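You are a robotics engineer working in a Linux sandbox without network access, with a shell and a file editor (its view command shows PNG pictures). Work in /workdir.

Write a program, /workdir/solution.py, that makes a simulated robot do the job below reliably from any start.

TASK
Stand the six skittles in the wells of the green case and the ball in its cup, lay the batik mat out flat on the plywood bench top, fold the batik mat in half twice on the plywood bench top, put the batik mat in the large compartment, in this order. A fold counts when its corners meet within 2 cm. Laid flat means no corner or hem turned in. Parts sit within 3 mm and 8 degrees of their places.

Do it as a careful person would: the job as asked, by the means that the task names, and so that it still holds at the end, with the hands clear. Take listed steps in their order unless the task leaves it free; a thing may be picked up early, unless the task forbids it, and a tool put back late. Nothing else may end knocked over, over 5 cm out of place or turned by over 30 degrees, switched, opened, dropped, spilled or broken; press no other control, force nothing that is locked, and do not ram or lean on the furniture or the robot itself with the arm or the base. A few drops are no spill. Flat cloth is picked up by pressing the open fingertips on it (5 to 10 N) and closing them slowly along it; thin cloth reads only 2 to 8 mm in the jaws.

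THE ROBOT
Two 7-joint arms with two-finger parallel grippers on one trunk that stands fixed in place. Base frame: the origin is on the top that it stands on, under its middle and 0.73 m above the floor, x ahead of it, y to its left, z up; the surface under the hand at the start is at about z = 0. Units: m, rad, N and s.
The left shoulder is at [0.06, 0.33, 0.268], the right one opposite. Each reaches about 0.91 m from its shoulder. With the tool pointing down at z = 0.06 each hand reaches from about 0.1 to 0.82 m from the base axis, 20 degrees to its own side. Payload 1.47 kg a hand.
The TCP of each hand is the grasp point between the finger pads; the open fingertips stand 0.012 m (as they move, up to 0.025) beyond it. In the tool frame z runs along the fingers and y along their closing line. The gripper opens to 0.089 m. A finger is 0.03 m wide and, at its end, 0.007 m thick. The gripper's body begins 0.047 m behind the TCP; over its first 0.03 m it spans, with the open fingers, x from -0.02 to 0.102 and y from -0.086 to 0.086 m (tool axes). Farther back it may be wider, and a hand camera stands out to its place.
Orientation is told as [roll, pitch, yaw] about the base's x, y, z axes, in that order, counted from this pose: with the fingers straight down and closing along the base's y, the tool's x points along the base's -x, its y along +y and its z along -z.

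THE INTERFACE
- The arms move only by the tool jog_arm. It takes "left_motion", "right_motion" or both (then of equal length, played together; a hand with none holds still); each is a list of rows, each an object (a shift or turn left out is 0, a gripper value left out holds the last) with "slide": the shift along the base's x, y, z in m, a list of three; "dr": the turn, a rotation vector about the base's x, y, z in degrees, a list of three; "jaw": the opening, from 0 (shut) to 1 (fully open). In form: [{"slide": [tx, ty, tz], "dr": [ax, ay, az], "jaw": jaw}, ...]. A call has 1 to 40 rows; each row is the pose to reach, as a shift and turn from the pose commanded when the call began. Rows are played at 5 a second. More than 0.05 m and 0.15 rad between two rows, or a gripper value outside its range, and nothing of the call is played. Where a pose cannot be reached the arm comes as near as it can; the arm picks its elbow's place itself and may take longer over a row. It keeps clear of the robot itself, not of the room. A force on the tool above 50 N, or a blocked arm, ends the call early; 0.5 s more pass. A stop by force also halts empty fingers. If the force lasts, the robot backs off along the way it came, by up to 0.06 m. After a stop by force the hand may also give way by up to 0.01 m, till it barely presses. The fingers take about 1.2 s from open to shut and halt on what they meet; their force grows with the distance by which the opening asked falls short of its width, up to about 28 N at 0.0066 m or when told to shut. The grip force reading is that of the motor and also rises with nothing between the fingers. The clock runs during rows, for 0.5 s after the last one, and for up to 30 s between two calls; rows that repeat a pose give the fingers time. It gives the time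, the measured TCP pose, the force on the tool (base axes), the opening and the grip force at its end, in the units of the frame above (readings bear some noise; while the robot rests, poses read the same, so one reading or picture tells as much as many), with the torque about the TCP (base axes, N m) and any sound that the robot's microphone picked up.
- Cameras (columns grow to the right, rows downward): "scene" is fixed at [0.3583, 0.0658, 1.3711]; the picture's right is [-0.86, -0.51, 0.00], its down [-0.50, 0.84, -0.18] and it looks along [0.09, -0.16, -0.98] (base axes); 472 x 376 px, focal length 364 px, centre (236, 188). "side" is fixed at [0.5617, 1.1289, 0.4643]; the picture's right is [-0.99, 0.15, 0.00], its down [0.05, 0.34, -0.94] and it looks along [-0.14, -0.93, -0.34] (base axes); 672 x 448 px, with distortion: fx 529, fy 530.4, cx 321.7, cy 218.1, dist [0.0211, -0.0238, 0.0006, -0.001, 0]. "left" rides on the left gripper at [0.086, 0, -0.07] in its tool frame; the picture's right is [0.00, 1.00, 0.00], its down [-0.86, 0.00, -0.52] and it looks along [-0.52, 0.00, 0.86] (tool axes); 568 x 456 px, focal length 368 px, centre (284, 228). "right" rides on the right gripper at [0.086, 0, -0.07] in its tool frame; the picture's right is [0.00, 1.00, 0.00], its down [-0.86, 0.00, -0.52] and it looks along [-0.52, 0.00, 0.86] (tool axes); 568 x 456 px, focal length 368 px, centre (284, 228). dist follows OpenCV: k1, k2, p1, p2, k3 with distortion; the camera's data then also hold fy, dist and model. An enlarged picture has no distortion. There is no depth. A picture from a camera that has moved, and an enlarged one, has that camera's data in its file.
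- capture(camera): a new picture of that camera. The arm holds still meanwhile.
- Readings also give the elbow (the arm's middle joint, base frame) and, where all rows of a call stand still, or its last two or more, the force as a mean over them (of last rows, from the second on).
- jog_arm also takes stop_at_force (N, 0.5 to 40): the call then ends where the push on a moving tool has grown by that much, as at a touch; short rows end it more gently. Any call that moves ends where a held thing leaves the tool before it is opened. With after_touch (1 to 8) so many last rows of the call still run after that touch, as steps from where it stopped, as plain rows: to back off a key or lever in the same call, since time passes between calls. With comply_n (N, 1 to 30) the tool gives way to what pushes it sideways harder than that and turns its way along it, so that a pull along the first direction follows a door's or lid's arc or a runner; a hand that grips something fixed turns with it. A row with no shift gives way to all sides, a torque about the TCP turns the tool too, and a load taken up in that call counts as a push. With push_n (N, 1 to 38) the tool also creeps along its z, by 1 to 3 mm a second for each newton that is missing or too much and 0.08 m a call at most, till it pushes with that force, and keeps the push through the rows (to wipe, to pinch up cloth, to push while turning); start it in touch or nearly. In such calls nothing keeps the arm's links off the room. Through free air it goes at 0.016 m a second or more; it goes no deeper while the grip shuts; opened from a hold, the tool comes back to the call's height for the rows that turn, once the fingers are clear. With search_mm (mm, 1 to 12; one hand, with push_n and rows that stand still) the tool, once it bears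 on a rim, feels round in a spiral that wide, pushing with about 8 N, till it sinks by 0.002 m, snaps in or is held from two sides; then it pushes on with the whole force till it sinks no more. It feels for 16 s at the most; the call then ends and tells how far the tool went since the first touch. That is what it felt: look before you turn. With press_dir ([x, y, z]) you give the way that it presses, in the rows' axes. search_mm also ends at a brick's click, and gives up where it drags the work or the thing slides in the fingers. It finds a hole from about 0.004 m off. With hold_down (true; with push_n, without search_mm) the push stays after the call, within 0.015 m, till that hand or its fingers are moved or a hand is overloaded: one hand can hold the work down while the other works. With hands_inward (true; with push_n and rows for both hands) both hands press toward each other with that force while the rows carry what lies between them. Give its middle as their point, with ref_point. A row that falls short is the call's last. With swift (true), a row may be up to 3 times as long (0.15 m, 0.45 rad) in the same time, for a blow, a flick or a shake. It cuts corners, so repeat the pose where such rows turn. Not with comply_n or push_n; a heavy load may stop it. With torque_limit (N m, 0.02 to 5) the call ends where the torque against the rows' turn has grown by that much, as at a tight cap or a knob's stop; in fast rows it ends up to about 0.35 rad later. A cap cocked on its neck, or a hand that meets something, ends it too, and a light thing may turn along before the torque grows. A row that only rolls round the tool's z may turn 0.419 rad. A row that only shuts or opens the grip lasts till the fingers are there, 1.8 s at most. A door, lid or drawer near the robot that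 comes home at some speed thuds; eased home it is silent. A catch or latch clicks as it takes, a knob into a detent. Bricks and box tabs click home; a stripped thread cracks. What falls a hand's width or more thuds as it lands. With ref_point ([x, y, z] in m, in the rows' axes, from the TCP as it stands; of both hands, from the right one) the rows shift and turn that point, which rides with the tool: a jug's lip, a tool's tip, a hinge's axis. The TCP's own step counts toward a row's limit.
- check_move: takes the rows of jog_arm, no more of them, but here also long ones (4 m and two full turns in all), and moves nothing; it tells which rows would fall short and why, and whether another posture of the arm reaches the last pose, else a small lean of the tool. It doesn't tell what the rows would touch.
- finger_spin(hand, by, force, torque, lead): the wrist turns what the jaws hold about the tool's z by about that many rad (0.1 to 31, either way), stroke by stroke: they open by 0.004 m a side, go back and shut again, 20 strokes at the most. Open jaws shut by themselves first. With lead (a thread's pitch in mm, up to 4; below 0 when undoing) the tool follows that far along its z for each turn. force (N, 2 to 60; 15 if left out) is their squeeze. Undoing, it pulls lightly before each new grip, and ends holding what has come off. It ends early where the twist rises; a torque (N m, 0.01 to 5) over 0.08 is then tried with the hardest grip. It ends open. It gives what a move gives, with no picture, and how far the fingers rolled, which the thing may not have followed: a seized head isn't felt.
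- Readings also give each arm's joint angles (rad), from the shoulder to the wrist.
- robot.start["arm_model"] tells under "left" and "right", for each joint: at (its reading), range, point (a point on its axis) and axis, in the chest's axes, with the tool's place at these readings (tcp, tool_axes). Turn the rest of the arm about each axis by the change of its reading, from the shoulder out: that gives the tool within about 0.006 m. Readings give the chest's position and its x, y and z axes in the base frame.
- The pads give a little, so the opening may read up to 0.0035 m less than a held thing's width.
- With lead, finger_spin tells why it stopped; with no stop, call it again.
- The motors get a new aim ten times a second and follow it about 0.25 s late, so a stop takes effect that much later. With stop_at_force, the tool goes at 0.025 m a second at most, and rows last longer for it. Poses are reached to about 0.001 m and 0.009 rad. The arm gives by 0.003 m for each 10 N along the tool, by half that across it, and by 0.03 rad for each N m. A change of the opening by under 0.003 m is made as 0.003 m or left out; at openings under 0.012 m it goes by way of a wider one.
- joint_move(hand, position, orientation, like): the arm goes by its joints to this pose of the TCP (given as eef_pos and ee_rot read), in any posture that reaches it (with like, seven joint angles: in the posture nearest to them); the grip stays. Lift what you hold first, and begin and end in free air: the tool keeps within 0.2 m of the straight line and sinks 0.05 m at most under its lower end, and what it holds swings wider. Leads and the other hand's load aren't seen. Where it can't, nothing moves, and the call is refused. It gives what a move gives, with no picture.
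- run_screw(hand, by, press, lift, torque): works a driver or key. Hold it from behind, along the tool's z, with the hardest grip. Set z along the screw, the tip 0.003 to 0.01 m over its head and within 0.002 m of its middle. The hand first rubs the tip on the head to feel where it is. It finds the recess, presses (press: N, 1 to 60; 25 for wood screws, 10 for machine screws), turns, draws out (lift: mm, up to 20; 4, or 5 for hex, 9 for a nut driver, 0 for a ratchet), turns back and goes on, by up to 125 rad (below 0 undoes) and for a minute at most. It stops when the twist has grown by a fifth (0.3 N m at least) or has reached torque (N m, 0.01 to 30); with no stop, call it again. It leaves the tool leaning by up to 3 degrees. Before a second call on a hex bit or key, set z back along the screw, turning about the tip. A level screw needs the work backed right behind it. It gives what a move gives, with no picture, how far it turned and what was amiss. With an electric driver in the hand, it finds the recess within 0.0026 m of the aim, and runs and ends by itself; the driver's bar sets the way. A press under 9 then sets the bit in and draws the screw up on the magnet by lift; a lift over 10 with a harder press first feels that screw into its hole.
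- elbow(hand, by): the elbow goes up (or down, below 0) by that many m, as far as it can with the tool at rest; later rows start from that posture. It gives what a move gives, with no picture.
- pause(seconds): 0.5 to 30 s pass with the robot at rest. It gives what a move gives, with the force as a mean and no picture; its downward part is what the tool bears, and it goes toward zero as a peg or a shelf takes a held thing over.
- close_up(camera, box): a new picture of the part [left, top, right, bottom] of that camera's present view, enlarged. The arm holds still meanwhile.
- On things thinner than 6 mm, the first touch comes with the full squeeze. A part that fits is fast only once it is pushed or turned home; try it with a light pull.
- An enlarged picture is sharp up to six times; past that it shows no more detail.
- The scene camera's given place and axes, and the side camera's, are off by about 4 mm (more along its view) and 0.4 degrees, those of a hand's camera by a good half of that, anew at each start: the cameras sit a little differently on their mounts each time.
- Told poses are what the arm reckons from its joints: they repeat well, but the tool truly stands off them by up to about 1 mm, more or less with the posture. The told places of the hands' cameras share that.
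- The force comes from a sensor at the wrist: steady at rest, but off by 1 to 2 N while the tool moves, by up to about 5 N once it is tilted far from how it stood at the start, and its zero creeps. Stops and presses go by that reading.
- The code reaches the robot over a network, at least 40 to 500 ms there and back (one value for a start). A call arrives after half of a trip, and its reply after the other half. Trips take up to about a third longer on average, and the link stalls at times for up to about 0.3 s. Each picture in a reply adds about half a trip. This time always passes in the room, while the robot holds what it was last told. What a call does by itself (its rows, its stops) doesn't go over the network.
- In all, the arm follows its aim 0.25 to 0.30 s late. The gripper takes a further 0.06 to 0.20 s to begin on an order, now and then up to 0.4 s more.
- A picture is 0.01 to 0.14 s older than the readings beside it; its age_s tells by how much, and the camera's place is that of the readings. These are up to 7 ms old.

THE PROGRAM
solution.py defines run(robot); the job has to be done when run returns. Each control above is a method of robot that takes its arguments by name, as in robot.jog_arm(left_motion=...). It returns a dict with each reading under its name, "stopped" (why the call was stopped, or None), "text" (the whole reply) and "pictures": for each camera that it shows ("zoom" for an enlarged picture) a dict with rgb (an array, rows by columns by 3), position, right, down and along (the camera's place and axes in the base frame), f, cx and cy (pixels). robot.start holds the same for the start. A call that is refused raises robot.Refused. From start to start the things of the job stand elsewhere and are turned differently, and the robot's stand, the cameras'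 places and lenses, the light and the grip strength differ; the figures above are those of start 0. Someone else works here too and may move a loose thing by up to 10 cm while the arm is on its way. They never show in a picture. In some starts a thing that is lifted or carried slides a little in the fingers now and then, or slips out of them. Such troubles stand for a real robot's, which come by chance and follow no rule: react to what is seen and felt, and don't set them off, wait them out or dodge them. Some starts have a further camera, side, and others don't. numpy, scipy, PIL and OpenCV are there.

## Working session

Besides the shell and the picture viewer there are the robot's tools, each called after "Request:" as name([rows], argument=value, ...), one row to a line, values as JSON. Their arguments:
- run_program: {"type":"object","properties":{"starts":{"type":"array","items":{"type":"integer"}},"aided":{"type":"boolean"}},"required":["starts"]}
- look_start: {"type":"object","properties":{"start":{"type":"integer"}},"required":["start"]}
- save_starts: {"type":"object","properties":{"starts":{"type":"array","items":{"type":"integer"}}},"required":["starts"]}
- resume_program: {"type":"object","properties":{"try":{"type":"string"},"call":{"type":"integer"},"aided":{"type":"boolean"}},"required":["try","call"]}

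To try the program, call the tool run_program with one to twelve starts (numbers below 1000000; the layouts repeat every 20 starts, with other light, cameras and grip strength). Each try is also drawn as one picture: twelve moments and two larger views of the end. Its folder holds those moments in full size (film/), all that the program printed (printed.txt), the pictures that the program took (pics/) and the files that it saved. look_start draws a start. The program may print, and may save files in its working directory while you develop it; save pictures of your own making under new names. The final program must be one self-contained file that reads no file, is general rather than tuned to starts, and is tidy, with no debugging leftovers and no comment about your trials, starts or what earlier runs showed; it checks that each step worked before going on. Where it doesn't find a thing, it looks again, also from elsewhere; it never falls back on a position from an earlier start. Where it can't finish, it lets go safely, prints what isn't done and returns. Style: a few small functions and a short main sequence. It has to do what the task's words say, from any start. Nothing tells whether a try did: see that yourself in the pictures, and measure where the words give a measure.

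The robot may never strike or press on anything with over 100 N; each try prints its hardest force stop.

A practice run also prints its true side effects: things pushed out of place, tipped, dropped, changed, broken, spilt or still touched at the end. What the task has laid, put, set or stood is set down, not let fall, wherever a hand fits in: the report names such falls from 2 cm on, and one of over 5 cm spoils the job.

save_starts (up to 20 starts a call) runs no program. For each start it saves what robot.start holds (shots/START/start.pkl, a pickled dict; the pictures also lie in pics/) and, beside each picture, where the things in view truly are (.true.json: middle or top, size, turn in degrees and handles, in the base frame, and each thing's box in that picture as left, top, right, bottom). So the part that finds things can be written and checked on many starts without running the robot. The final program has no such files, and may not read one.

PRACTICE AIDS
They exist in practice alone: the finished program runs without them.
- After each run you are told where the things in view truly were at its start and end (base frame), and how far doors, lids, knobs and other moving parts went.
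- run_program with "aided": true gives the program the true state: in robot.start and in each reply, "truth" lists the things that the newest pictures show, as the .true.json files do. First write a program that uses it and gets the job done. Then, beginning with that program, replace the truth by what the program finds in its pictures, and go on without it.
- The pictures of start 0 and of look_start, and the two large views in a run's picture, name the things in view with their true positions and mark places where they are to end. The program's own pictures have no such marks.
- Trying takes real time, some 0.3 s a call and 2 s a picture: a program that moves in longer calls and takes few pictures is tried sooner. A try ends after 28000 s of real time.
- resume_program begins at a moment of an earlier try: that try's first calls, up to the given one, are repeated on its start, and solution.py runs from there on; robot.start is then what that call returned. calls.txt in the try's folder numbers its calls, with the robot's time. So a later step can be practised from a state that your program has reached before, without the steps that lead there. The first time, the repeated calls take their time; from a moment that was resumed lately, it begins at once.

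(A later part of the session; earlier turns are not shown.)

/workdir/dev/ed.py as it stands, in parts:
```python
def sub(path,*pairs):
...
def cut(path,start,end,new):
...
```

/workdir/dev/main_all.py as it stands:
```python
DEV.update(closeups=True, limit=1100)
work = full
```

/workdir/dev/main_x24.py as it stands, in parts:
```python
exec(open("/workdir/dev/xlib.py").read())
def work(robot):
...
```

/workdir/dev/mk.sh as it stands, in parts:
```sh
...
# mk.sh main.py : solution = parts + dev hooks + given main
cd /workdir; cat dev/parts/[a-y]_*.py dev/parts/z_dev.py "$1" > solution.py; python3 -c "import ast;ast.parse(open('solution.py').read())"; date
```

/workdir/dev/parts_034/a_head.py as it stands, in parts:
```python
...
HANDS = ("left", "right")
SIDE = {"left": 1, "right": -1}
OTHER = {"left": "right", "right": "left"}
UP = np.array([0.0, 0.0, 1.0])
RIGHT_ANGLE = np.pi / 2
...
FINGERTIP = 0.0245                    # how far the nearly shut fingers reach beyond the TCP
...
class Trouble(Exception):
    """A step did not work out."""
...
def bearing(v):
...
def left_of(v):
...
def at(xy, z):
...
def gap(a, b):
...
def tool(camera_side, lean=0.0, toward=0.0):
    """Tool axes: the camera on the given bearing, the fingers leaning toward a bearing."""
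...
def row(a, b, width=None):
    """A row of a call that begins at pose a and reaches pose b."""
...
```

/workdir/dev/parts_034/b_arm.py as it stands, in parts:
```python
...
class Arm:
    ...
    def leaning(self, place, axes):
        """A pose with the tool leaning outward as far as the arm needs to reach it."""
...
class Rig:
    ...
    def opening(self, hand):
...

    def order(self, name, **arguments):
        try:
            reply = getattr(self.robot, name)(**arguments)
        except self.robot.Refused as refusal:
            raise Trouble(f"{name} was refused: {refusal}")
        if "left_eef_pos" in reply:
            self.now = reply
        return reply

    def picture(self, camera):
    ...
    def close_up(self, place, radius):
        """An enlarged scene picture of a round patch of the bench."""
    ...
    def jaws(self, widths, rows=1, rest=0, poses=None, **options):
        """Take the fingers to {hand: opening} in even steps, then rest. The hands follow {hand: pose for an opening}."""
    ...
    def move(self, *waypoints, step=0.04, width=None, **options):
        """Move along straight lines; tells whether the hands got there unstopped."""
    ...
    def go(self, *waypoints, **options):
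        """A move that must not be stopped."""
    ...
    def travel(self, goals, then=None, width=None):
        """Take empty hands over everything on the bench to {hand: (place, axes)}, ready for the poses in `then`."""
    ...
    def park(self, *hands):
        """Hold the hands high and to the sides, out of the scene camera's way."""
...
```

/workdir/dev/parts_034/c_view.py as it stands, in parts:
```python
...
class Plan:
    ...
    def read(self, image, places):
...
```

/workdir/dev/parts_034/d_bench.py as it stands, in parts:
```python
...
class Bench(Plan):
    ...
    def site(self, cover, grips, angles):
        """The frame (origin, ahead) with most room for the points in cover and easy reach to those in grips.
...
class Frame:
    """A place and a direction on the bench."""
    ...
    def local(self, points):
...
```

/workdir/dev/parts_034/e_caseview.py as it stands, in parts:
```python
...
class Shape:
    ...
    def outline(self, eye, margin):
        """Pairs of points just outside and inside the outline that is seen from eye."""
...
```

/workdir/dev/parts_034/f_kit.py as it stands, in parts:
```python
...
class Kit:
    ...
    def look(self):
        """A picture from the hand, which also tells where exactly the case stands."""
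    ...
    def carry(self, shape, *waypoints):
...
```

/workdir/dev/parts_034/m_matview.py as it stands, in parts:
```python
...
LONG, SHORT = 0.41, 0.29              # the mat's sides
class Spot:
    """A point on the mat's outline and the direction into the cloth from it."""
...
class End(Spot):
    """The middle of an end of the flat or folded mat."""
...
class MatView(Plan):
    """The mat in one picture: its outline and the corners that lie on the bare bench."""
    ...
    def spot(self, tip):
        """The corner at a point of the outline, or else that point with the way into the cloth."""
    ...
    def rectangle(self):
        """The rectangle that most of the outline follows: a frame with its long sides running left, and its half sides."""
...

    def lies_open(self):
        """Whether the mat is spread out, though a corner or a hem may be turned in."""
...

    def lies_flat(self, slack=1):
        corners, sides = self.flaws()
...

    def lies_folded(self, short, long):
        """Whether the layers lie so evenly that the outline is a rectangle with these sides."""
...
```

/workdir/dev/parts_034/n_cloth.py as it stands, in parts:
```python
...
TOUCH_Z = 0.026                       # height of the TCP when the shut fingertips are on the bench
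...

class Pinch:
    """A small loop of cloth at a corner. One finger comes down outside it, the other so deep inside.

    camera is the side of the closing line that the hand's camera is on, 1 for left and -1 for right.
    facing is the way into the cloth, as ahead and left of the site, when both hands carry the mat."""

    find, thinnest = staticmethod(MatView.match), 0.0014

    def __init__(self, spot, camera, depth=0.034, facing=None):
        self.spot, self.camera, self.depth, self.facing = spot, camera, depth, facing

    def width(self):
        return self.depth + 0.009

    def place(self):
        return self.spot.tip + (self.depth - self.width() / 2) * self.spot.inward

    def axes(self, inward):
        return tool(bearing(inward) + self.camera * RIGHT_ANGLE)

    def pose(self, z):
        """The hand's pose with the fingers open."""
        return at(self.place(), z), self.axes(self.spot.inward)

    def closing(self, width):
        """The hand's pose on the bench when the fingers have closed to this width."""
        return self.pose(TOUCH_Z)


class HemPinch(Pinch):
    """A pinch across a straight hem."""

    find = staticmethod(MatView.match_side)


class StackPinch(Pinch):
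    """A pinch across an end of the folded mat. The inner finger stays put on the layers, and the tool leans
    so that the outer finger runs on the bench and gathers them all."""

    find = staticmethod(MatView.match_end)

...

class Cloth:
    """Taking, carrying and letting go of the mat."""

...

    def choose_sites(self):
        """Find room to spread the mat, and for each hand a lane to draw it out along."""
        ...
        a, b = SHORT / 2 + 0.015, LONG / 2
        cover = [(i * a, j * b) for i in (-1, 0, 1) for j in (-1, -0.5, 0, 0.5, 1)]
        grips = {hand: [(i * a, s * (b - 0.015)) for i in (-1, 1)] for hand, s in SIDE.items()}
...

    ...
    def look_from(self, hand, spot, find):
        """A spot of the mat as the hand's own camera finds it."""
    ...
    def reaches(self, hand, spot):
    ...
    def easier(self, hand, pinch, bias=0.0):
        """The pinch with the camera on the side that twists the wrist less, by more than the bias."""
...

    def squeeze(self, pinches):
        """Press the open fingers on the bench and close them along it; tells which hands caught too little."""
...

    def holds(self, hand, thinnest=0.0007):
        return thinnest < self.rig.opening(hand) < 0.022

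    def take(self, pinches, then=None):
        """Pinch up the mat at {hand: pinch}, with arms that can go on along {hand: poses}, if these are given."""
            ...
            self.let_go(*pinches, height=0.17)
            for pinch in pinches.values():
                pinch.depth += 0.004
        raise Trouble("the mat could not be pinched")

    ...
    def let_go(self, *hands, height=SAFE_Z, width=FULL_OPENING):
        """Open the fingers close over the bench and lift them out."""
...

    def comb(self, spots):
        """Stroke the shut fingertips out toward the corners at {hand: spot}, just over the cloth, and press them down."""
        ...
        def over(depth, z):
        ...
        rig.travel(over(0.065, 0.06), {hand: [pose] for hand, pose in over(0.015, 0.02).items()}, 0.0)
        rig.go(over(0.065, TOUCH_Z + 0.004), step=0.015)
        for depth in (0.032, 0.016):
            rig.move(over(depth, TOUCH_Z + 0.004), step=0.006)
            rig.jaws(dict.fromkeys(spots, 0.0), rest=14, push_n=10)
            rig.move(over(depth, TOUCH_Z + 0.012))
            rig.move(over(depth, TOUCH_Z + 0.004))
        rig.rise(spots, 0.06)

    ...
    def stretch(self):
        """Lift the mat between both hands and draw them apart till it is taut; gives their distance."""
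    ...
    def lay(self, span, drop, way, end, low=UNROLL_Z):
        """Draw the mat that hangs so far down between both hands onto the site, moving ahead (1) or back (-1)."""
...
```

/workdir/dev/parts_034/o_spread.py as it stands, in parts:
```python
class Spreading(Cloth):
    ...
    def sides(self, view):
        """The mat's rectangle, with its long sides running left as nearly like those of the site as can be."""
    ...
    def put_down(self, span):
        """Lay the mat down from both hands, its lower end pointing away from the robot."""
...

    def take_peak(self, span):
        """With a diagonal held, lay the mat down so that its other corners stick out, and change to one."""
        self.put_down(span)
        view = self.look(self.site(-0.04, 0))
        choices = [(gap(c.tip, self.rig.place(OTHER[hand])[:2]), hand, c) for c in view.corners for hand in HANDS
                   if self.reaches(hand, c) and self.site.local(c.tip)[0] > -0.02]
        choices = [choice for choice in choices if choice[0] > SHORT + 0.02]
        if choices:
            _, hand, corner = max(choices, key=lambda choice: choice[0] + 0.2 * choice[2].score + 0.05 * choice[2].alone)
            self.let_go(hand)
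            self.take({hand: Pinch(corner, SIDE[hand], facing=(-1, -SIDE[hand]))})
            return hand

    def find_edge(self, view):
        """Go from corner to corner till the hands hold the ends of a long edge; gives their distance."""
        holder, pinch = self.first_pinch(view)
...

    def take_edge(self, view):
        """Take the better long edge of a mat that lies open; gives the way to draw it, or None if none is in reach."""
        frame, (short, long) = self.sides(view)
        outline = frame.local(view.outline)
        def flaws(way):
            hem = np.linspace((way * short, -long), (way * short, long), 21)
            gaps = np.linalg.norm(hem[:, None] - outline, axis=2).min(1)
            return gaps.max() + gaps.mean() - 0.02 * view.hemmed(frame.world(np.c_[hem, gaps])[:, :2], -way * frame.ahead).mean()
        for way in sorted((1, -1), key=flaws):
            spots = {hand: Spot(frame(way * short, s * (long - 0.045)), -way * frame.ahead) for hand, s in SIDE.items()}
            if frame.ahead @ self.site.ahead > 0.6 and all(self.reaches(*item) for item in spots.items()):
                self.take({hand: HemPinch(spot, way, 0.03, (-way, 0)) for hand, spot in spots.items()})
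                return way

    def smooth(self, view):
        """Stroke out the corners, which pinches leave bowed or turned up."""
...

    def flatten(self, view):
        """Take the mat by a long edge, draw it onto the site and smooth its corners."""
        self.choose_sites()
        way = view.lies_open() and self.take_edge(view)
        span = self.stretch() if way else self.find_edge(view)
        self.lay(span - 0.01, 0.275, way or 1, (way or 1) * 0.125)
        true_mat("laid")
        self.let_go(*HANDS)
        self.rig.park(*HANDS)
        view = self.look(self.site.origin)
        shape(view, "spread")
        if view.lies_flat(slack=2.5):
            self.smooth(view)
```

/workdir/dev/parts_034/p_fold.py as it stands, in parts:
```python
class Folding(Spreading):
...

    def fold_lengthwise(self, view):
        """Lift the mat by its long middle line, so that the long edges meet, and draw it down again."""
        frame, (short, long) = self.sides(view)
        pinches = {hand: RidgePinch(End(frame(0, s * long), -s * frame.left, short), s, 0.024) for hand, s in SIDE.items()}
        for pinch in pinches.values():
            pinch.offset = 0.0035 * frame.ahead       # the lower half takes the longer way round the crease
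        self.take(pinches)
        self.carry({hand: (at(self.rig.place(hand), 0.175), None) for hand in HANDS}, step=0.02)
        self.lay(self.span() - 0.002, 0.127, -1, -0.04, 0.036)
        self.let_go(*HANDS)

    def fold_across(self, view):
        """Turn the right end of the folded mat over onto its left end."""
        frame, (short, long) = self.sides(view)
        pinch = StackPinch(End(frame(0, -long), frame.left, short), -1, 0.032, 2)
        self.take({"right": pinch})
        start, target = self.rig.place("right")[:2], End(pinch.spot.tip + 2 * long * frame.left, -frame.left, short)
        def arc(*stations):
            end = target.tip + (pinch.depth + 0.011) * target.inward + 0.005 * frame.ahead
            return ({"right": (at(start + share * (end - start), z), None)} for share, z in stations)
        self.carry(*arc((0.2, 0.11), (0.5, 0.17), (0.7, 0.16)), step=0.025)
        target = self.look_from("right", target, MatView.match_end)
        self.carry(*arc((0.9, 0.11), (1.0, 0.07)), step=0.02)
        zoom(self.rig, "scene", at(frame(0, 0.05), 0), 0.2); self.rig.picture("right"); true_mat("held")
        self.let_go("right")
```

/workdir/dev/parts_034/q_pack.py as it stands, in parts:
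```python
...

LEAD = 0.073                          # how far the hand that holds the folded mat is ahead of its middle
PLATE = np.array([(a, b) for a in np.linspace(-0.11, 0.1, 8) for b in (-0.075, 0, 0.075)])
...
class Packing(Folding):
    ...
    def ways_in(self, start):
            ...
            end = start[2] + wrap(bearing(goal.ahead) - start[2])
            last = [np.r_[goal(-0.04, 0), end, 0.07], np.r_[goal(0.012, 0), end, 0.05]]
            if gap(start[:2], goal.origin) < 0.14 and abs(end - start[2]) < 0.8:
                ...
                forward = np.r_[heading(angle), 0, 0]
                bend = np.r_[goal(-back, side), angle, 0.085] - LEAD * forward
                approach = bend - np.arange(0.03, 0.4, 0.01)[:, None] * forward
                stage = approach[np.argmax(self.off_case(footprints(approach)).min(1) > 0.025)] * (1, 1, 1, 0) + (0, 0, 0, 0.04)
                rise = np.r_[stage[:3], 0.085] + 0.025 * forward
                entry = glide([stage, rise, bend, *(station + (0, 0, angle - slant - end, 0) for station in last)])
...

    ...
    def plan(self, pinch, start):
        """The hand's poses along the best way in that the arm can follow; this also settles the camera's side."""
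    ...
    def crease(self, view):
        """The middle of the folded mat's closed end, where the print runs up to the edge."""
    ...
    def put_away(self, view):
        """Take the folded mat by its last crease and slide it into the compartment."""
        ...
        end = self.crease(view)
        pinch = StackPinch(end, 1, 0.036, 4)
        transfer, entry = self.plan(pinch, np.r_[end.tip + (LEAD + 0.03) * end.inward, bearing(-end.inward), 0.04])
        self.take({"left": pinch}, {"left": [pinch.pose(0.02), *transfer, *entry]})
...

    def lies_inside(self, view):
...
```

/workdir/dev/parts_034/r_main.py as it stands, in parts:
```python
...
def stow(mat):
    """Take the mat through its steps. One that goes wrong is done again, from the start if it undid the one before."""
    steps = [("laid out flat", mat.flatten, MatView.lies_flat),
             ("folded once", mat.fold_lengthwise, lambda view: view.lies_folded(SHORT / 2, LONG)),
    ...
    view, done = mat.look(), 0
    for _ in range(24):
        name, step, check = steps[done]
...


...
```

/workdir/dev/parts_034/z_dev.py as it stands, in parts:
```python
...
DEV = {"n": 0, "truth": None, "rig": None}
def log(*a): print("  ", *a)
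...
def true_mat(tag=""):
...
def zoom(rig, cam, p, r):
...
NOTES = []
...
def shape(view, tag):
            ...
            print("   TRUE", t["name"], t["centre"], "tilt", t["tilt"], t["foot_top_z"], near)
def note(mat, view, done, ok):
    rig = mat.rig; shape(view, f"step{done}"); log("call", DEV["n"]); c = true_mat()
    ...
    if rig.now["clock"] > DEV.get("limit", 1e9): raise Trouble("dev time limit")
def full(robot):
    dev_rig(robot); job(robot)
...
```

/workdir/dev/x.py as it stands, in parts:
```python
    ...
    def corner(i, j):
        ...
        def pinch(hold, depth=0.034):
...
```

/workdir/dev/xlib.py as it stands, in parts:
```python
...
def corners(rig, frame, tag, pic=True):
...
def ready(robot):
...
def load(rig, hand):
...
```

View /workdir/dev/m1.png

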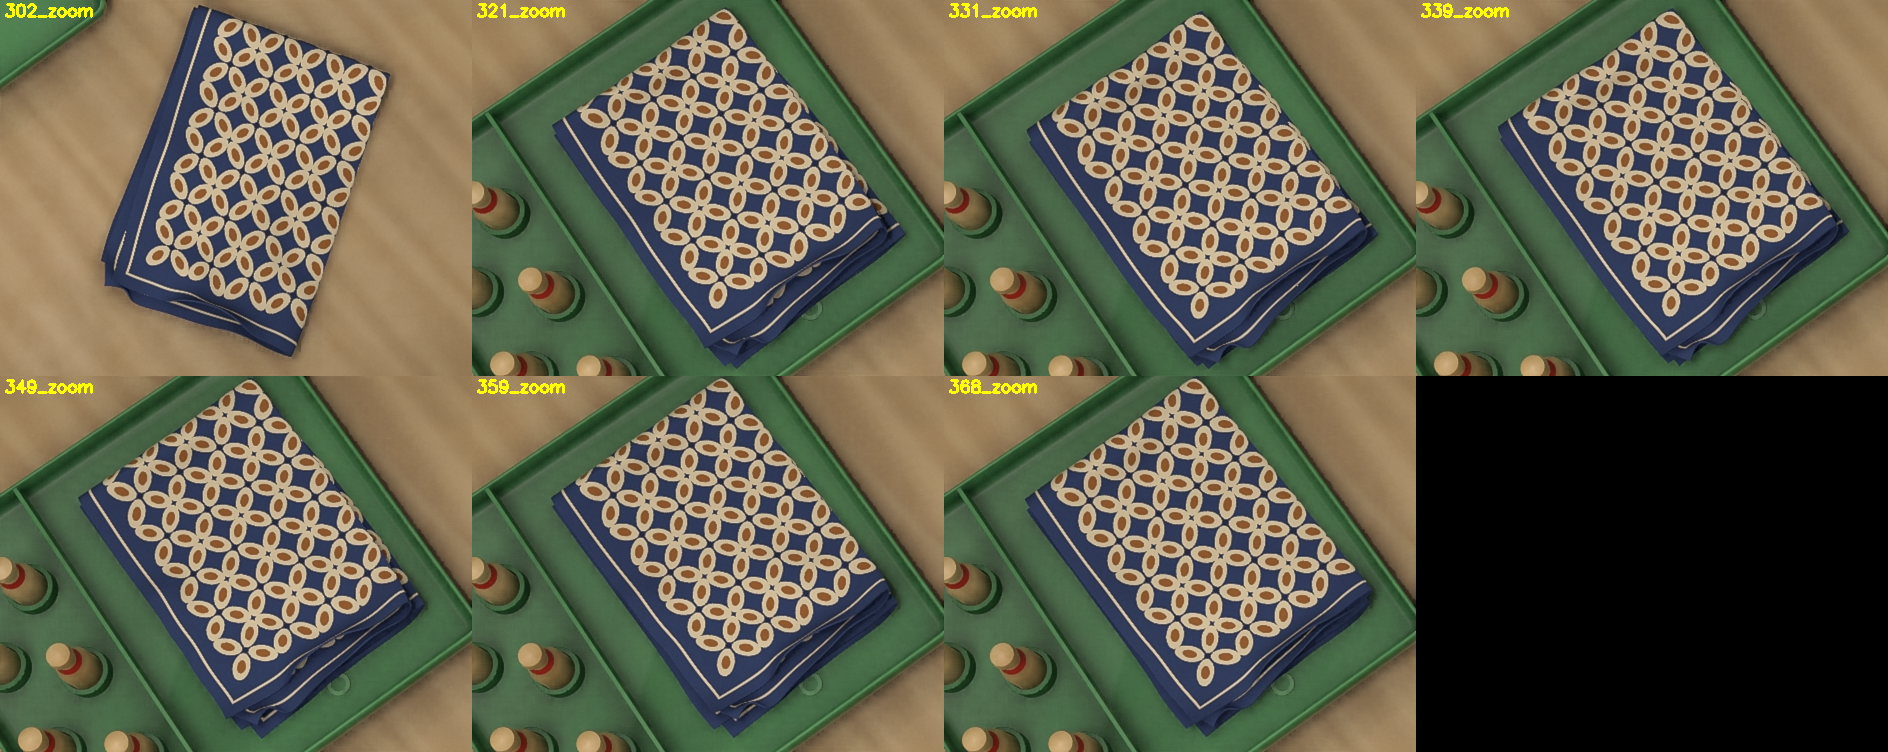

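```bash
cd /workdir/dev; python3 - <<'EOF'
from ed import *
# ---- Rig: load reading, jaws with a reference pose
sub('parts/b_arm.py',
('''    def order(self, name, **arguments):''','''    def load(self, hand):
        """The force on the tool and the torque about its fingertips, in the tool's axes."""
        force, torque = np.array([self.now[hand + "_ft_force"], self.now[hand + "_moment"]]) @ self.pose(hand)[1]
        return np.array([force, torque - np.cross(FINGERTIP * UP, force)])

    def order(self, name, **arguments):'''))
# ---- pinches
cut('parts/n_cloth.py','class Pinch:','class Cloth:','''class Pinch:
    """A small loop of cloth at a corner. One finger comes down outside it, the other so deep inside.

    camera is the side of the closing line that the hand's camera is on, 1 for left and -1 for right.
    facing is the way into the cloth, as ahead and left of the site, when both hands carry the mat."""

    find, thinnest = staticmethod(MatView.match), 0.0014

    def __init__(self, spot, camera, depth=0.034, facing=None, offset=0.0):
        self.spot, self.camera, self.depth, self.facing, self.offset = spot, camera, depth, facing, offset

    def width(self):
        return self.depth + 0.009

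    def place(self):
        return self.spot.tip + (self.depth - self.width() / 2) * self.spot.inward + self.offset

    def axes(self, inward):
        return tool(bearing(inward) + self.camera * RIGHT_ANGLE)

    def pose(self, z):
        """The hand's pose with the fingers open."""
        return at(self.place(), z), self.axes(self.spot.inward)

    def closing(self, width):
        """The hand's pose on the bench when the fingers have closed to this width."""
        return self.pose(TOUCH_Z)


class HemPinch(Pinch):
    """A pinch across a straight hem."""

    find = staticmethod(MatView.match_side)


class StackPinch(Pinch):
    """A pinch across an end of the folded mat. The inner finger stays put on the layers, which are so high,
    and the tool leans so that the outer finger runs on the bench and gathers them all."""

    find, thinnest, height = staticmethod(MatView.match_end), 0.0036, 0.0022

    def closing(self, width):
        width, inward = max(width, 0.008), self.spot.inward
        lean = np.arcsin(self.height / (width + 0.007))
        place = self.spot.tip + (self.depth - width / 2 - FINGERTIP * np.sin(lean)) * inward + self.offset
        return at(place, TOUCH_Z), tool(bearing(inward) + self.camera * RIGHT_ANGLE, lean, bearing(inward))


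class RidgePinch(Pinch):
    """A pinch with both fingers on the cloth, which raises a ridge that runs in from the middle of an end."""

    find = staticmethod(MatView.match_end)

    def width(self):
        return 0.04

    def place(self):
        return self.spot.tip + self.depth * self.spot.inward + self.offset

    def axes(self, inward):
        return tool(bearing(self.camera * inward))


class TuftPinch(RidgePinch):
    """A pinch anywhere on the cloth."""

    find = staticmethod(lambda view, spot: spot)


''')
cut('parts/n_cloth.py','    def squeeze(self','    def holds(','''    def level(self, hand, pinch, idle):
        """Close the pressed fingers half way, leaning the tool so that they share the load all along."""
        rig = self.rig
        for width in pinch.width() * np.array([1, 1, 0.83, 0.66, 0.5]):
            (force, torque), opening = rig.load(hand) - idle, rig.opening(hand)
            inner = pinch.camera * torque[0] / min(force[2], -3) / (opening / 2 + 0.0035)
            log("level", round(inner, 2), round(pinch.height * 1000, 1), opening)
            before = pinch.closing(opening)
            pinch.height += 0.0006 * np.clip(inner, -1, 1)
            rows = [row(before, pinch.closing(step), step) for step in np.interp(range(5), (0, 2), (opening, width))]
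            rig.order("jog_arm", **{hand + "_motion": rows}, push_n=7, hold_down=True)

    def squeeze(self, pinches):
        """Press the open fingers on the bench and close them along it; tells which hands caught too little."""
        rig, widths = self.rig, {hand: pinch.width() for hand, pinch in pinches.items()}
        rig.go({hand: pinch.pose(0.058) for hand, pinch in pinches.items()}, step=0.03, width=max(widths.values()))
        idle = {hand: rig.load(hand) for hand, pinch in pinches.items() if isinstance(pinch, StackPinch)}
        down = {hand: pinch.closing(pinch.width()) for hand, pinch in pinches.items()}
        rig.move({hand: (place + 0.004 * UP, axes) for hand, (place, axes) in down.items()}, stop_at_force=10)
        rig.jaws(widths, rest=4, push_n=7)
        if any(rig.place(hand)[2] > TOUCH_Z + 0.017 for hand in pinches):
            raise Trouble("the fingers came down on something")
        for hand in idle:
            self.level(hand, pinches[hand], idle[hand])
        for _ in range(5):
            if rig.jaws(dict.fromkeys(pinches, 0.0), int(1 + max(map(rig.opening, pinches)) / 0.005), 2,
                        {hand: pinch.closing for hand, pinch in pinches.items()}, push_n=7):
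                break
        rig.move({hand: (at(rig.place(hand), 0.047), pinch.axes(pinch.spot.inward)) for hand, pinch in pinches.items()})
        return [hand for hand, pinch in pinches.items() if not self.holds(hand, pinch.thinnest)]

''')
sub('parts/n_cloth.py',
('cover = [(i * a, j * b) for i in (-1, 0, 1) for j in (-1, -0.5, 0, 0.5, 1)]','cover = [(i * a, j * b) for i in np.linspace(-1, 1, 5) for j in np.linspace(-1, 1, 11) if 1 in (abs(i), abs(j))]'),
('''    def comb(self, spots):''','''    def comb(self, spots, z=TOUCH_Z + 0.004):'''),
('''        rig.go(over(0.065, TOUCH_Z + 0.004), step=0.015)''','''        rig.go(over(0.065, z), step=0.015)'''),
('''rig.move(over(depth, TOUCH_Z + 0.004), step=0.006)''','''rig.move(over(depth, z), step=0.006)'''),
('''            rig.move(over(depth, TOUCH_Z + 0.012))
            rig.move(over(depth, TOUCH_Z + 0.004))''','''            rig.move(over(depth, z + 0.008))
            rig.move(over(depth, z))'''),
('''            for pinch in pinches.values():
                pinch.depth += 0.004
''','''            for pinch in pinches.values():
                pinch.depth += 0.003
'''))
EOF
grep -n "M \[" ../runs/050_start30/log.txt | head -3; grep -n "share" ../runs/051_start30/log.txt | head -2
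```

```text
30:RES w 0.033 F [-0.9 -0.4 -7.5] M [ 0.169 -0.032 -0.034] z 26.0 h 2.0 o 33.1
33:RES w 0.025 F [ 0.   0.5 -7.1] M [0.086 0.053 0.001] z 26.5 h 1.8 o 23.2
36:RES w 0.018 F [-0.1 -1.2 -6.9] M [ 0.13   0.028 -0.017] z 26.6 h 2.0 o 18.4
28:RES [-1.41 -0.77 -7.18  0.16] share 0.85 h 2.0 real 2.1 z 25.2 o 40.9
30:RES [-1.43 -0.81 -7.06 -0.01] share -0.15 h 2.5 real 2.4 z 25.3 o 40.9
```

```bash
cd /workdir/dev; python3 - <<'EOF'
from ed import *
cut('parts/o_spread.py','    def take_peak(','    def find_edge(','''    def take_peak(self, span):
        """With a diagonal held, lay the mat down so that its other corners stick out, and change to one."""
        self.put_down(span)
        view = self.look(self.site(-0.04, 0))
        peaks = [*view.corners, view.spot(view.outline[self.site.local(view.outline)[:, 0].argmax()])]
        choices = [(gap(c.tip, self.rig.place(OTHER[hand])[:2]), hand, c) for c in peaks for hand in HANDS
                   if self.reaches(hand, c) and self.site.local(c.tip)[0] > -0.02]
        choices = [choice for choice in choices if choice[0] > SHORT + 0.02]
        if choices:
            _, hand, corner = max(choices, key=lambda choice: choice[0] + 0.2 * choice[2].score + 0.05 * choice[2].alone)
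            self.let_go(hand)
            self.take({hand: Pinch(corner, SIDE[hand], facing=(-1, -SIDE[hand]))})
            return hand

''')
cut('parts/o_spread.py','    def take_edge(','    def smooth(','''    def take_edge(self, view):
        """Take a long edge that lies flat between two free corners; gives the way to draw it, or None."""
        for left, right in itertools.permutations([c for c in view.corners if c.clean], 2):
            edge = Frame((left.tip + right.tip) / 2, left_of(right.tip - left.tip))
            way, long = -int(np.sign(edge.local(view.middle)[0])), gap(left.tip, right.tip) / 2
            spots = {hand: Spot(edge(0, s * (long - 0.045)), -way * edge.ahead) for hand, s in SIDE.items()}
            straight = all(np.linalg.norm(view.outline - edge(0, b), axis=1).min() < 0.02 for b in np.linspace(-long, long, 9))
            if (abs(2 * long - LONG) < 0.025 and straight and edge.ahead @ self.site.ahead > 0.6
                    and all(self.reaches(*item) for item in spots.items())):
                yield left.score + right.score + 3 * long, way, spots

''')
cut('parts/o_spread.py','    def take_edge(','    def smooth(','''    def free_edges(self, view):
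        """The long edges in reach that lie between two free corners: length, the way to draw them, and where to pinch."""
        for left, right in itertools.permutations([c for c in view.corners if c.clean], 2):
            edge = Frame((left.tip + right.tip) / 2, left_of(right.tip - left.tip))
            way, length = -int(np.sign(edge.local(view.middle)[0])), gap(left.tip, right.tip)
            spots = {hand: Spot(edge(0, s * (length / 2 - 0.045)), -way * edge.ahead) for hand, s in SIDE.items()}
            bulge = max(np.linalg.norm(view.outline - place, axis=1).min() for place in np.linspace(left.tip, right.tip, 9))
            if (abs(length - LONG) < 0.025 and bulge < 0.025 and edge.ahead @ self.site.ahead > 0.6
                    and all(self.reaches(*item) for item in spots.items())):
                yield length, way, spots

''')
cut('parts/o_spread.py','    def flatten(',None,'''    def flatten(self, view):
        """Take the mat by a long edge, draw it onto the site and smooth its corners."""
        self.choose_sites()
        edges = list(self.free_edges(view)) if view.area > 0.7 * LONG * SHORT else []
        if edges:
            _, way, spots = max(edges, key=lambda edge: edge[0])
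            self.take({hand: HemPinch(spot, way, 0.03, (-way, 0)) for hand, spot in spots.items()})
            span = self.stretch()
        else:
            way, span = 1, self.find_edge(view)
        self.lay(span - 0.01, 0.275, way, way * 0.125)
        true_mat("laid")
        self.let_go(*HANDS)
        self.rig.park(*HANDS)
        view = self.look(self.site.origin)
        shape(view, "spread")
        if view.lies_flat(slack=2.5):
            self.smooth(view)
''')
cut('parts/m_matview.py','    def lies_open(','    def lies_flat(','')
cut('parts/p_fold.py','    def fold_lengthwise(',None,'''    def fold_lengthwise(self, view):
        """Lift the mat by its long middle line, so that the long edges meet, and draw it down again."""
        frame, (short, long) = self.sides(view)
        detour = 0.0035 * frame.ahead                 # the lower half takes the longer way round the crease
        self.take({hand: RidgePinch(End(frame(0, s * long), -s * frame.left, short), s, 0.024, offset=detour)
                   for hand, s in SIDE.items()})
        self.carry({hand: (at(self.rig.place(hand), 0.175), None) for hand in HANDS}, step=0.02)
        self.lay(self.span() - 0.002, 0.127, -1, -0.04, 0.036)
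        self.let_go(*HANDS)

    def fold_across(self, view):
        """Turn the right end of the folded mat over onto its left end, holding it toward its loose corners."""
        frame, (short, long) = self.sides(view)
        pinch = StackPinch(End(frame(0, -long), frame.left, short), -1, 0.04, offset=0.025 * frame.ahead)
        self.take({"right": pinch})
        start, target = self.rig.place("right")[:2], End(pinch.spot.tip + 2 * long * frame.left, -frame.left, short)
        def arc(*stations):
            end = target.tip + (pinch.depth + 0.011) * target.inward + pinch.offset + 0.002 * frame.ahead
            return ({"right": (at(start + share * (end - start), z), None)} for share, z in stations)
        self.carry(*arc((0.2, 0.11), (0.5, 0.17), (0.7, 0.16)), step=0.025)
        target = self.look_from("right", target, MatView.match_end)
        self.carry(*arc((0.9, 0.115), (1.0, 0.075)), step=0.02)
        zoom(self.rig, "scene", at(frame(0, 0.05), 0), 0.2); self.rig.picture("right"); true_mat("held")
        self.let_go("right")
''')
sub('parts/q_pack.py',
('LEAD = 0.073                          # how far the hand that holds the folded mat is ahead of its middle','LEAD = 0.093                          # how far the hand that holds the folded mat is ahead of its middle'),
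('last = [np.r_[goal(-0.04, 0), end, 0.07], np.r_[goal(0.012, 0), end, 0.05]]','last = [np.r_[goal(-0.04, 0), end, 0.062], np.r_[goal(0.008, 0), end, 0.045]]'),
('angle, 0.085] - LEAD','angle, 0.072] - LEAD'),('rise = np.r_[stage[:3], 0.085]','rise = np.r_[stage[:3], 0.072]'),
('''        pinch = StackPinch(end, 1, 0.036, 4)
        transfer, entry = self.plan(pinch, np.r_[end.tip + (LEAD + 0.03) * end.inward, bearing(-end.inward), 0.04])''',
'''        pinch = RidgePinch(end, 1, LONG / 4 - LEAD)
        log(pinch := pack_variant(pinch) or pinch)
        transfer, entry = self.plan(pinch, np.r_[end.tip + LONG / 4 * end.inward, bearing(-end.inward), 0.04])'''))
sub('parts/r_main.py',('''    steps = [("laid out flat", mat.flatten, MatView.lies_flat),''','''    steps = [("laid out flat", mat.flatten, lambda view: view.lies_flat(slack=min(1 + 0.35 * rounds, 2))),'''),
('for _ in range(24):','for rounds in range(24):'))
open('/workdir/dev/parts/z_dev.py','a').write('''def pack_variant(pinch):
    global LEAD
    if DEV["start"] % 2:
        pinch = StackPinch(pinch.spot, 1, 0.04); pinch.height, pinch.thinnest, LEAD = 0.004, 0.003, 0.069
        return pinch
''')
cut('parts/z_dev.py','def note(','def full(','''def gaps(tag, done):
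    c = true_mat()
    if c is not None and done:
        g = lambda c: (1000 * np.sort([gap(a, b) for a in c for b in c])[4::2]).round().astype(int)[[0, 1, 5, 5][done]]
        NOTES[-1] += f"{tag}{g(c)}/{g(c[:, :2])}"
def note(mat, view, done, ok):
    rig = mat.rig; shape(view, f"step{done}"); log("call", DEV["n"])
    NOTES.append("SFGP"[done] + ("" if ok else "!")); gaps("", done)
    if done >= 2 and DEV.get("closeups"):
        def snap(tag):
            rig.park(*HANDS); rig.close_up(view.middle, 0.14); true_mat(f"snap{done}{tag}")
        snap("raw")
        if ok and DEV.get("dress"):
            end = mat.crease(view); f = Frame(view.rectangle()[0].origin, -end.inward); hand = "right" if done == 2 else "left"
            if done == 2:
                mat.comb({hand: Spot(f(-0.102, 0.072), f.ahead - f.left)}, TOUCH_Z + 0.008); snap("combed"); gaps(">", done)
            else:
                p = f(-0.045, 0.03); axes = mat.easier(hand, Pinch(Spot(p, f.ahead), 1)).axes(f.ahead); place, axes = rig.arms[hand].leaning(at(p, 0.1), axes)
                p = p - FINGERTIP * axes[:2, 2]
                rig.travel({hand: (at(p, 0.06), axes)}, None, 0.0)
                rig.move({hand: (at(p, 0.028), axes)}, stop_at_force=2); rig.jaws({hand: 0.0}, rest=4, push_n=3, hold_down=True)
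                rig.move({hand: (rig.place(hand) + at(-0.009 * f.ahead - 0.006 * f.left, 0), None)}, step=0.003, push_n=3)
                rig.move({hand: (at(rig.place(hand), 0.06), None)}); snap("stroked"); gaps(">", done)
    if rig.now["clock"] > DEV.get("limit", 1e9): raise Trouble("dev time limit")
''')
EOF
cat > main_x25.py <<'EOF'
exec(open("/workdir/dev/xlib.py").read())
DEV.update(closeups=True, dress=True)
def work(robot):
    rig, kit, mat, view = ready(robot)
    mat.fold_across(view); rig.park(*HANDS); view = mat.look(); note(mat, view, 2, view.lies_folded(SHORT / 2, LONG / 2))
    mat.put_away(mat.look()); rig.park(*HANDS); view = mat.look(); note(mat, view, 3, mat.lies_inside(view))
    return NOTES
EOF
sed -i 's/closeups=True,/closeups=True, dress=True,/' main_all.py; ./mk.sh dev/main_x25.py
```

```text
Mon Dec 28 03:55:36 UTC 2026
```

Request:
resume_program(try="027_start30", call=235, aided=true)

```text
start 30: the program ran to its end; ended at 540 s after 79 calls; force stops 0; side effects: none; picture: runs/061_start30/film.png
truly, at the start (base frame, m): green game case middle [0.667, 0.127, 0.012], turned 172.0 degrees; red ball middle [0.556, 0.092, 0.02], turned 172.0 degrees; wooden skittle middle [0.755, 0.11, 0.041], turned 172.0 degrees; wooden skittle middle [0.687, 0.114, 0.041], turned 172.0 degrees; wooden skittle middle [0.621, 0.128, 0.041], turned 172.0 degrees; wooden skittle middle [0.738, 0.021, 0.041], turned 172.0 degrees; wooden skittle middle [0.672, 0.036, 0.041], turned 172.0 degrees; wooden skittle middle [0.604, 0.04, 0.041], turned 172.0 degrees; batik mat middle [0.438, 0.165, 0.021], its own corners [[0.494, 0.091, 0.001], [0.332, 0.145, 0.001], [0.384, 0.111, 0.019], [0.538, 0.197, 0.001]], 22% lying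 open; plywood bench top top [0.546, -0.058, 0.0], turned -180.0 degrees; large compartment top [0.66, 0.079, 0.004], turned 172.0 degrees
truly, at the end (base frame, m): green game case middle [0.667, 0.127, 0.012], turned 172.0 degrees; red ball middle [0.577, 0.258, 0.024], turned -177.0 degrees; wooden skittle middle [0.787, 0.234, 0.041], turned 172.0 degrees; wooden skittle middle [0.748, 0.197, 0.041], turned 172.0 degrees; wooden skittle middle [0.678, 0.206, 0.041], turned 172.0 degrees; wooden skittle middle [0.609, 0.216, 0.041], turned 172.0 degrees; wooden skittle middle [0.649, 0.253, 0.041], turned 172.0 degrees; wooden skittle middle [0.718, 0.243, 0.041], turned 172.0 degrees; batik mat middle [0.673, 0.071, 0.009], its own corners [[0.584, 0.145, 0.02], [0.577, 0.143, 0.006], [0.587, 0.149, 0.007], [0.572, 0.142, 0.012]], 24% lying open; plywood bench top top [0.546, -0.058, 0.0], turned -180.0 degrees; large compartment top [0.66, 0.079, 0.004], turned 172.0 degrees
['G48/48>24/23', 'P23/19>17/17']
```

```bash
cd /workdir; R=$(ls -d runs/* | tail -1); grep -E "level|step|snap|Trace|Error" $R/log.txt | cut -c1-200; python3 dev/mont.py dev/m1.png 5 0.8 $(ls $R/pics/*.png | grep -v scene | tail -15)
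```

```text
   level -0.37 2.2 0.0504
   level -0.52 2.0 0.05
   level 0.13 1.7 0.05
   level -0.14 1.7 0.0416
   level -0.67 1.7 0.0324
   MAT step2 [[0.412, 0.098, 0.019], [0.381, 0.125, 0.002], [0.39, 0.122, 0.002], [0.378, 0.132, 0.015]] open 0.25 top 0.034 {}
   step2 sides [143 194] area 0.237 flaws [3 2 1 1] 7 bare 308 true [[77, 62, 19], [60, 100, 2], [67, 93, 2], [60, 107, 15]] gaps [ 9 15 20 37 44 48]
   MAT snap2raw [[0.412, 0.098, 0.019], [0.381, 0.125, 0.002], [0.39, 0.122, 0.002], [0.378, 0.132, 0.015]] open 0.25 top 0.034 {}
   MAT snap2combed [[0.398, 0.123, 0.013], [0.379, 0.125, 0.002], [0.389, 0.122, 0.003], [0.381, 0.138, 0.004]] open 0.26 top 0.032 {}
   MAT step3 [[0.594, 0.152, 0.02], [0.577, 0.144, 0.006], [0.587, 0.149, 0.007], [0.577, 0.146, 0.013]] open 0.24 top 0.034 {}
   step3 sides [142 204] area 0.238 flaws [ 6  1 19  5] 16 bare 368 true [[75, 85, 20], [67, 102, 6], [72, 92, 7], [69, 102, 13]] gaps [ 7 11 12 15 19 23]
   MAT snap3raw [[0.594, 0.152, 0.02], [0.577, 0.144, 0.006], [0.587, 0.149, 0.007], [0.577, 0.146, 0.013]] open 0.24 top 0.034 {}
   MAT snap3stroked [[0.584, 0.145, 0.02], [0.577, 0.143, 0.006], [0.587, 0.149, 0.007], [0.572, 0.142, 0.012]] open 0.24 top 0.034 {}
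```

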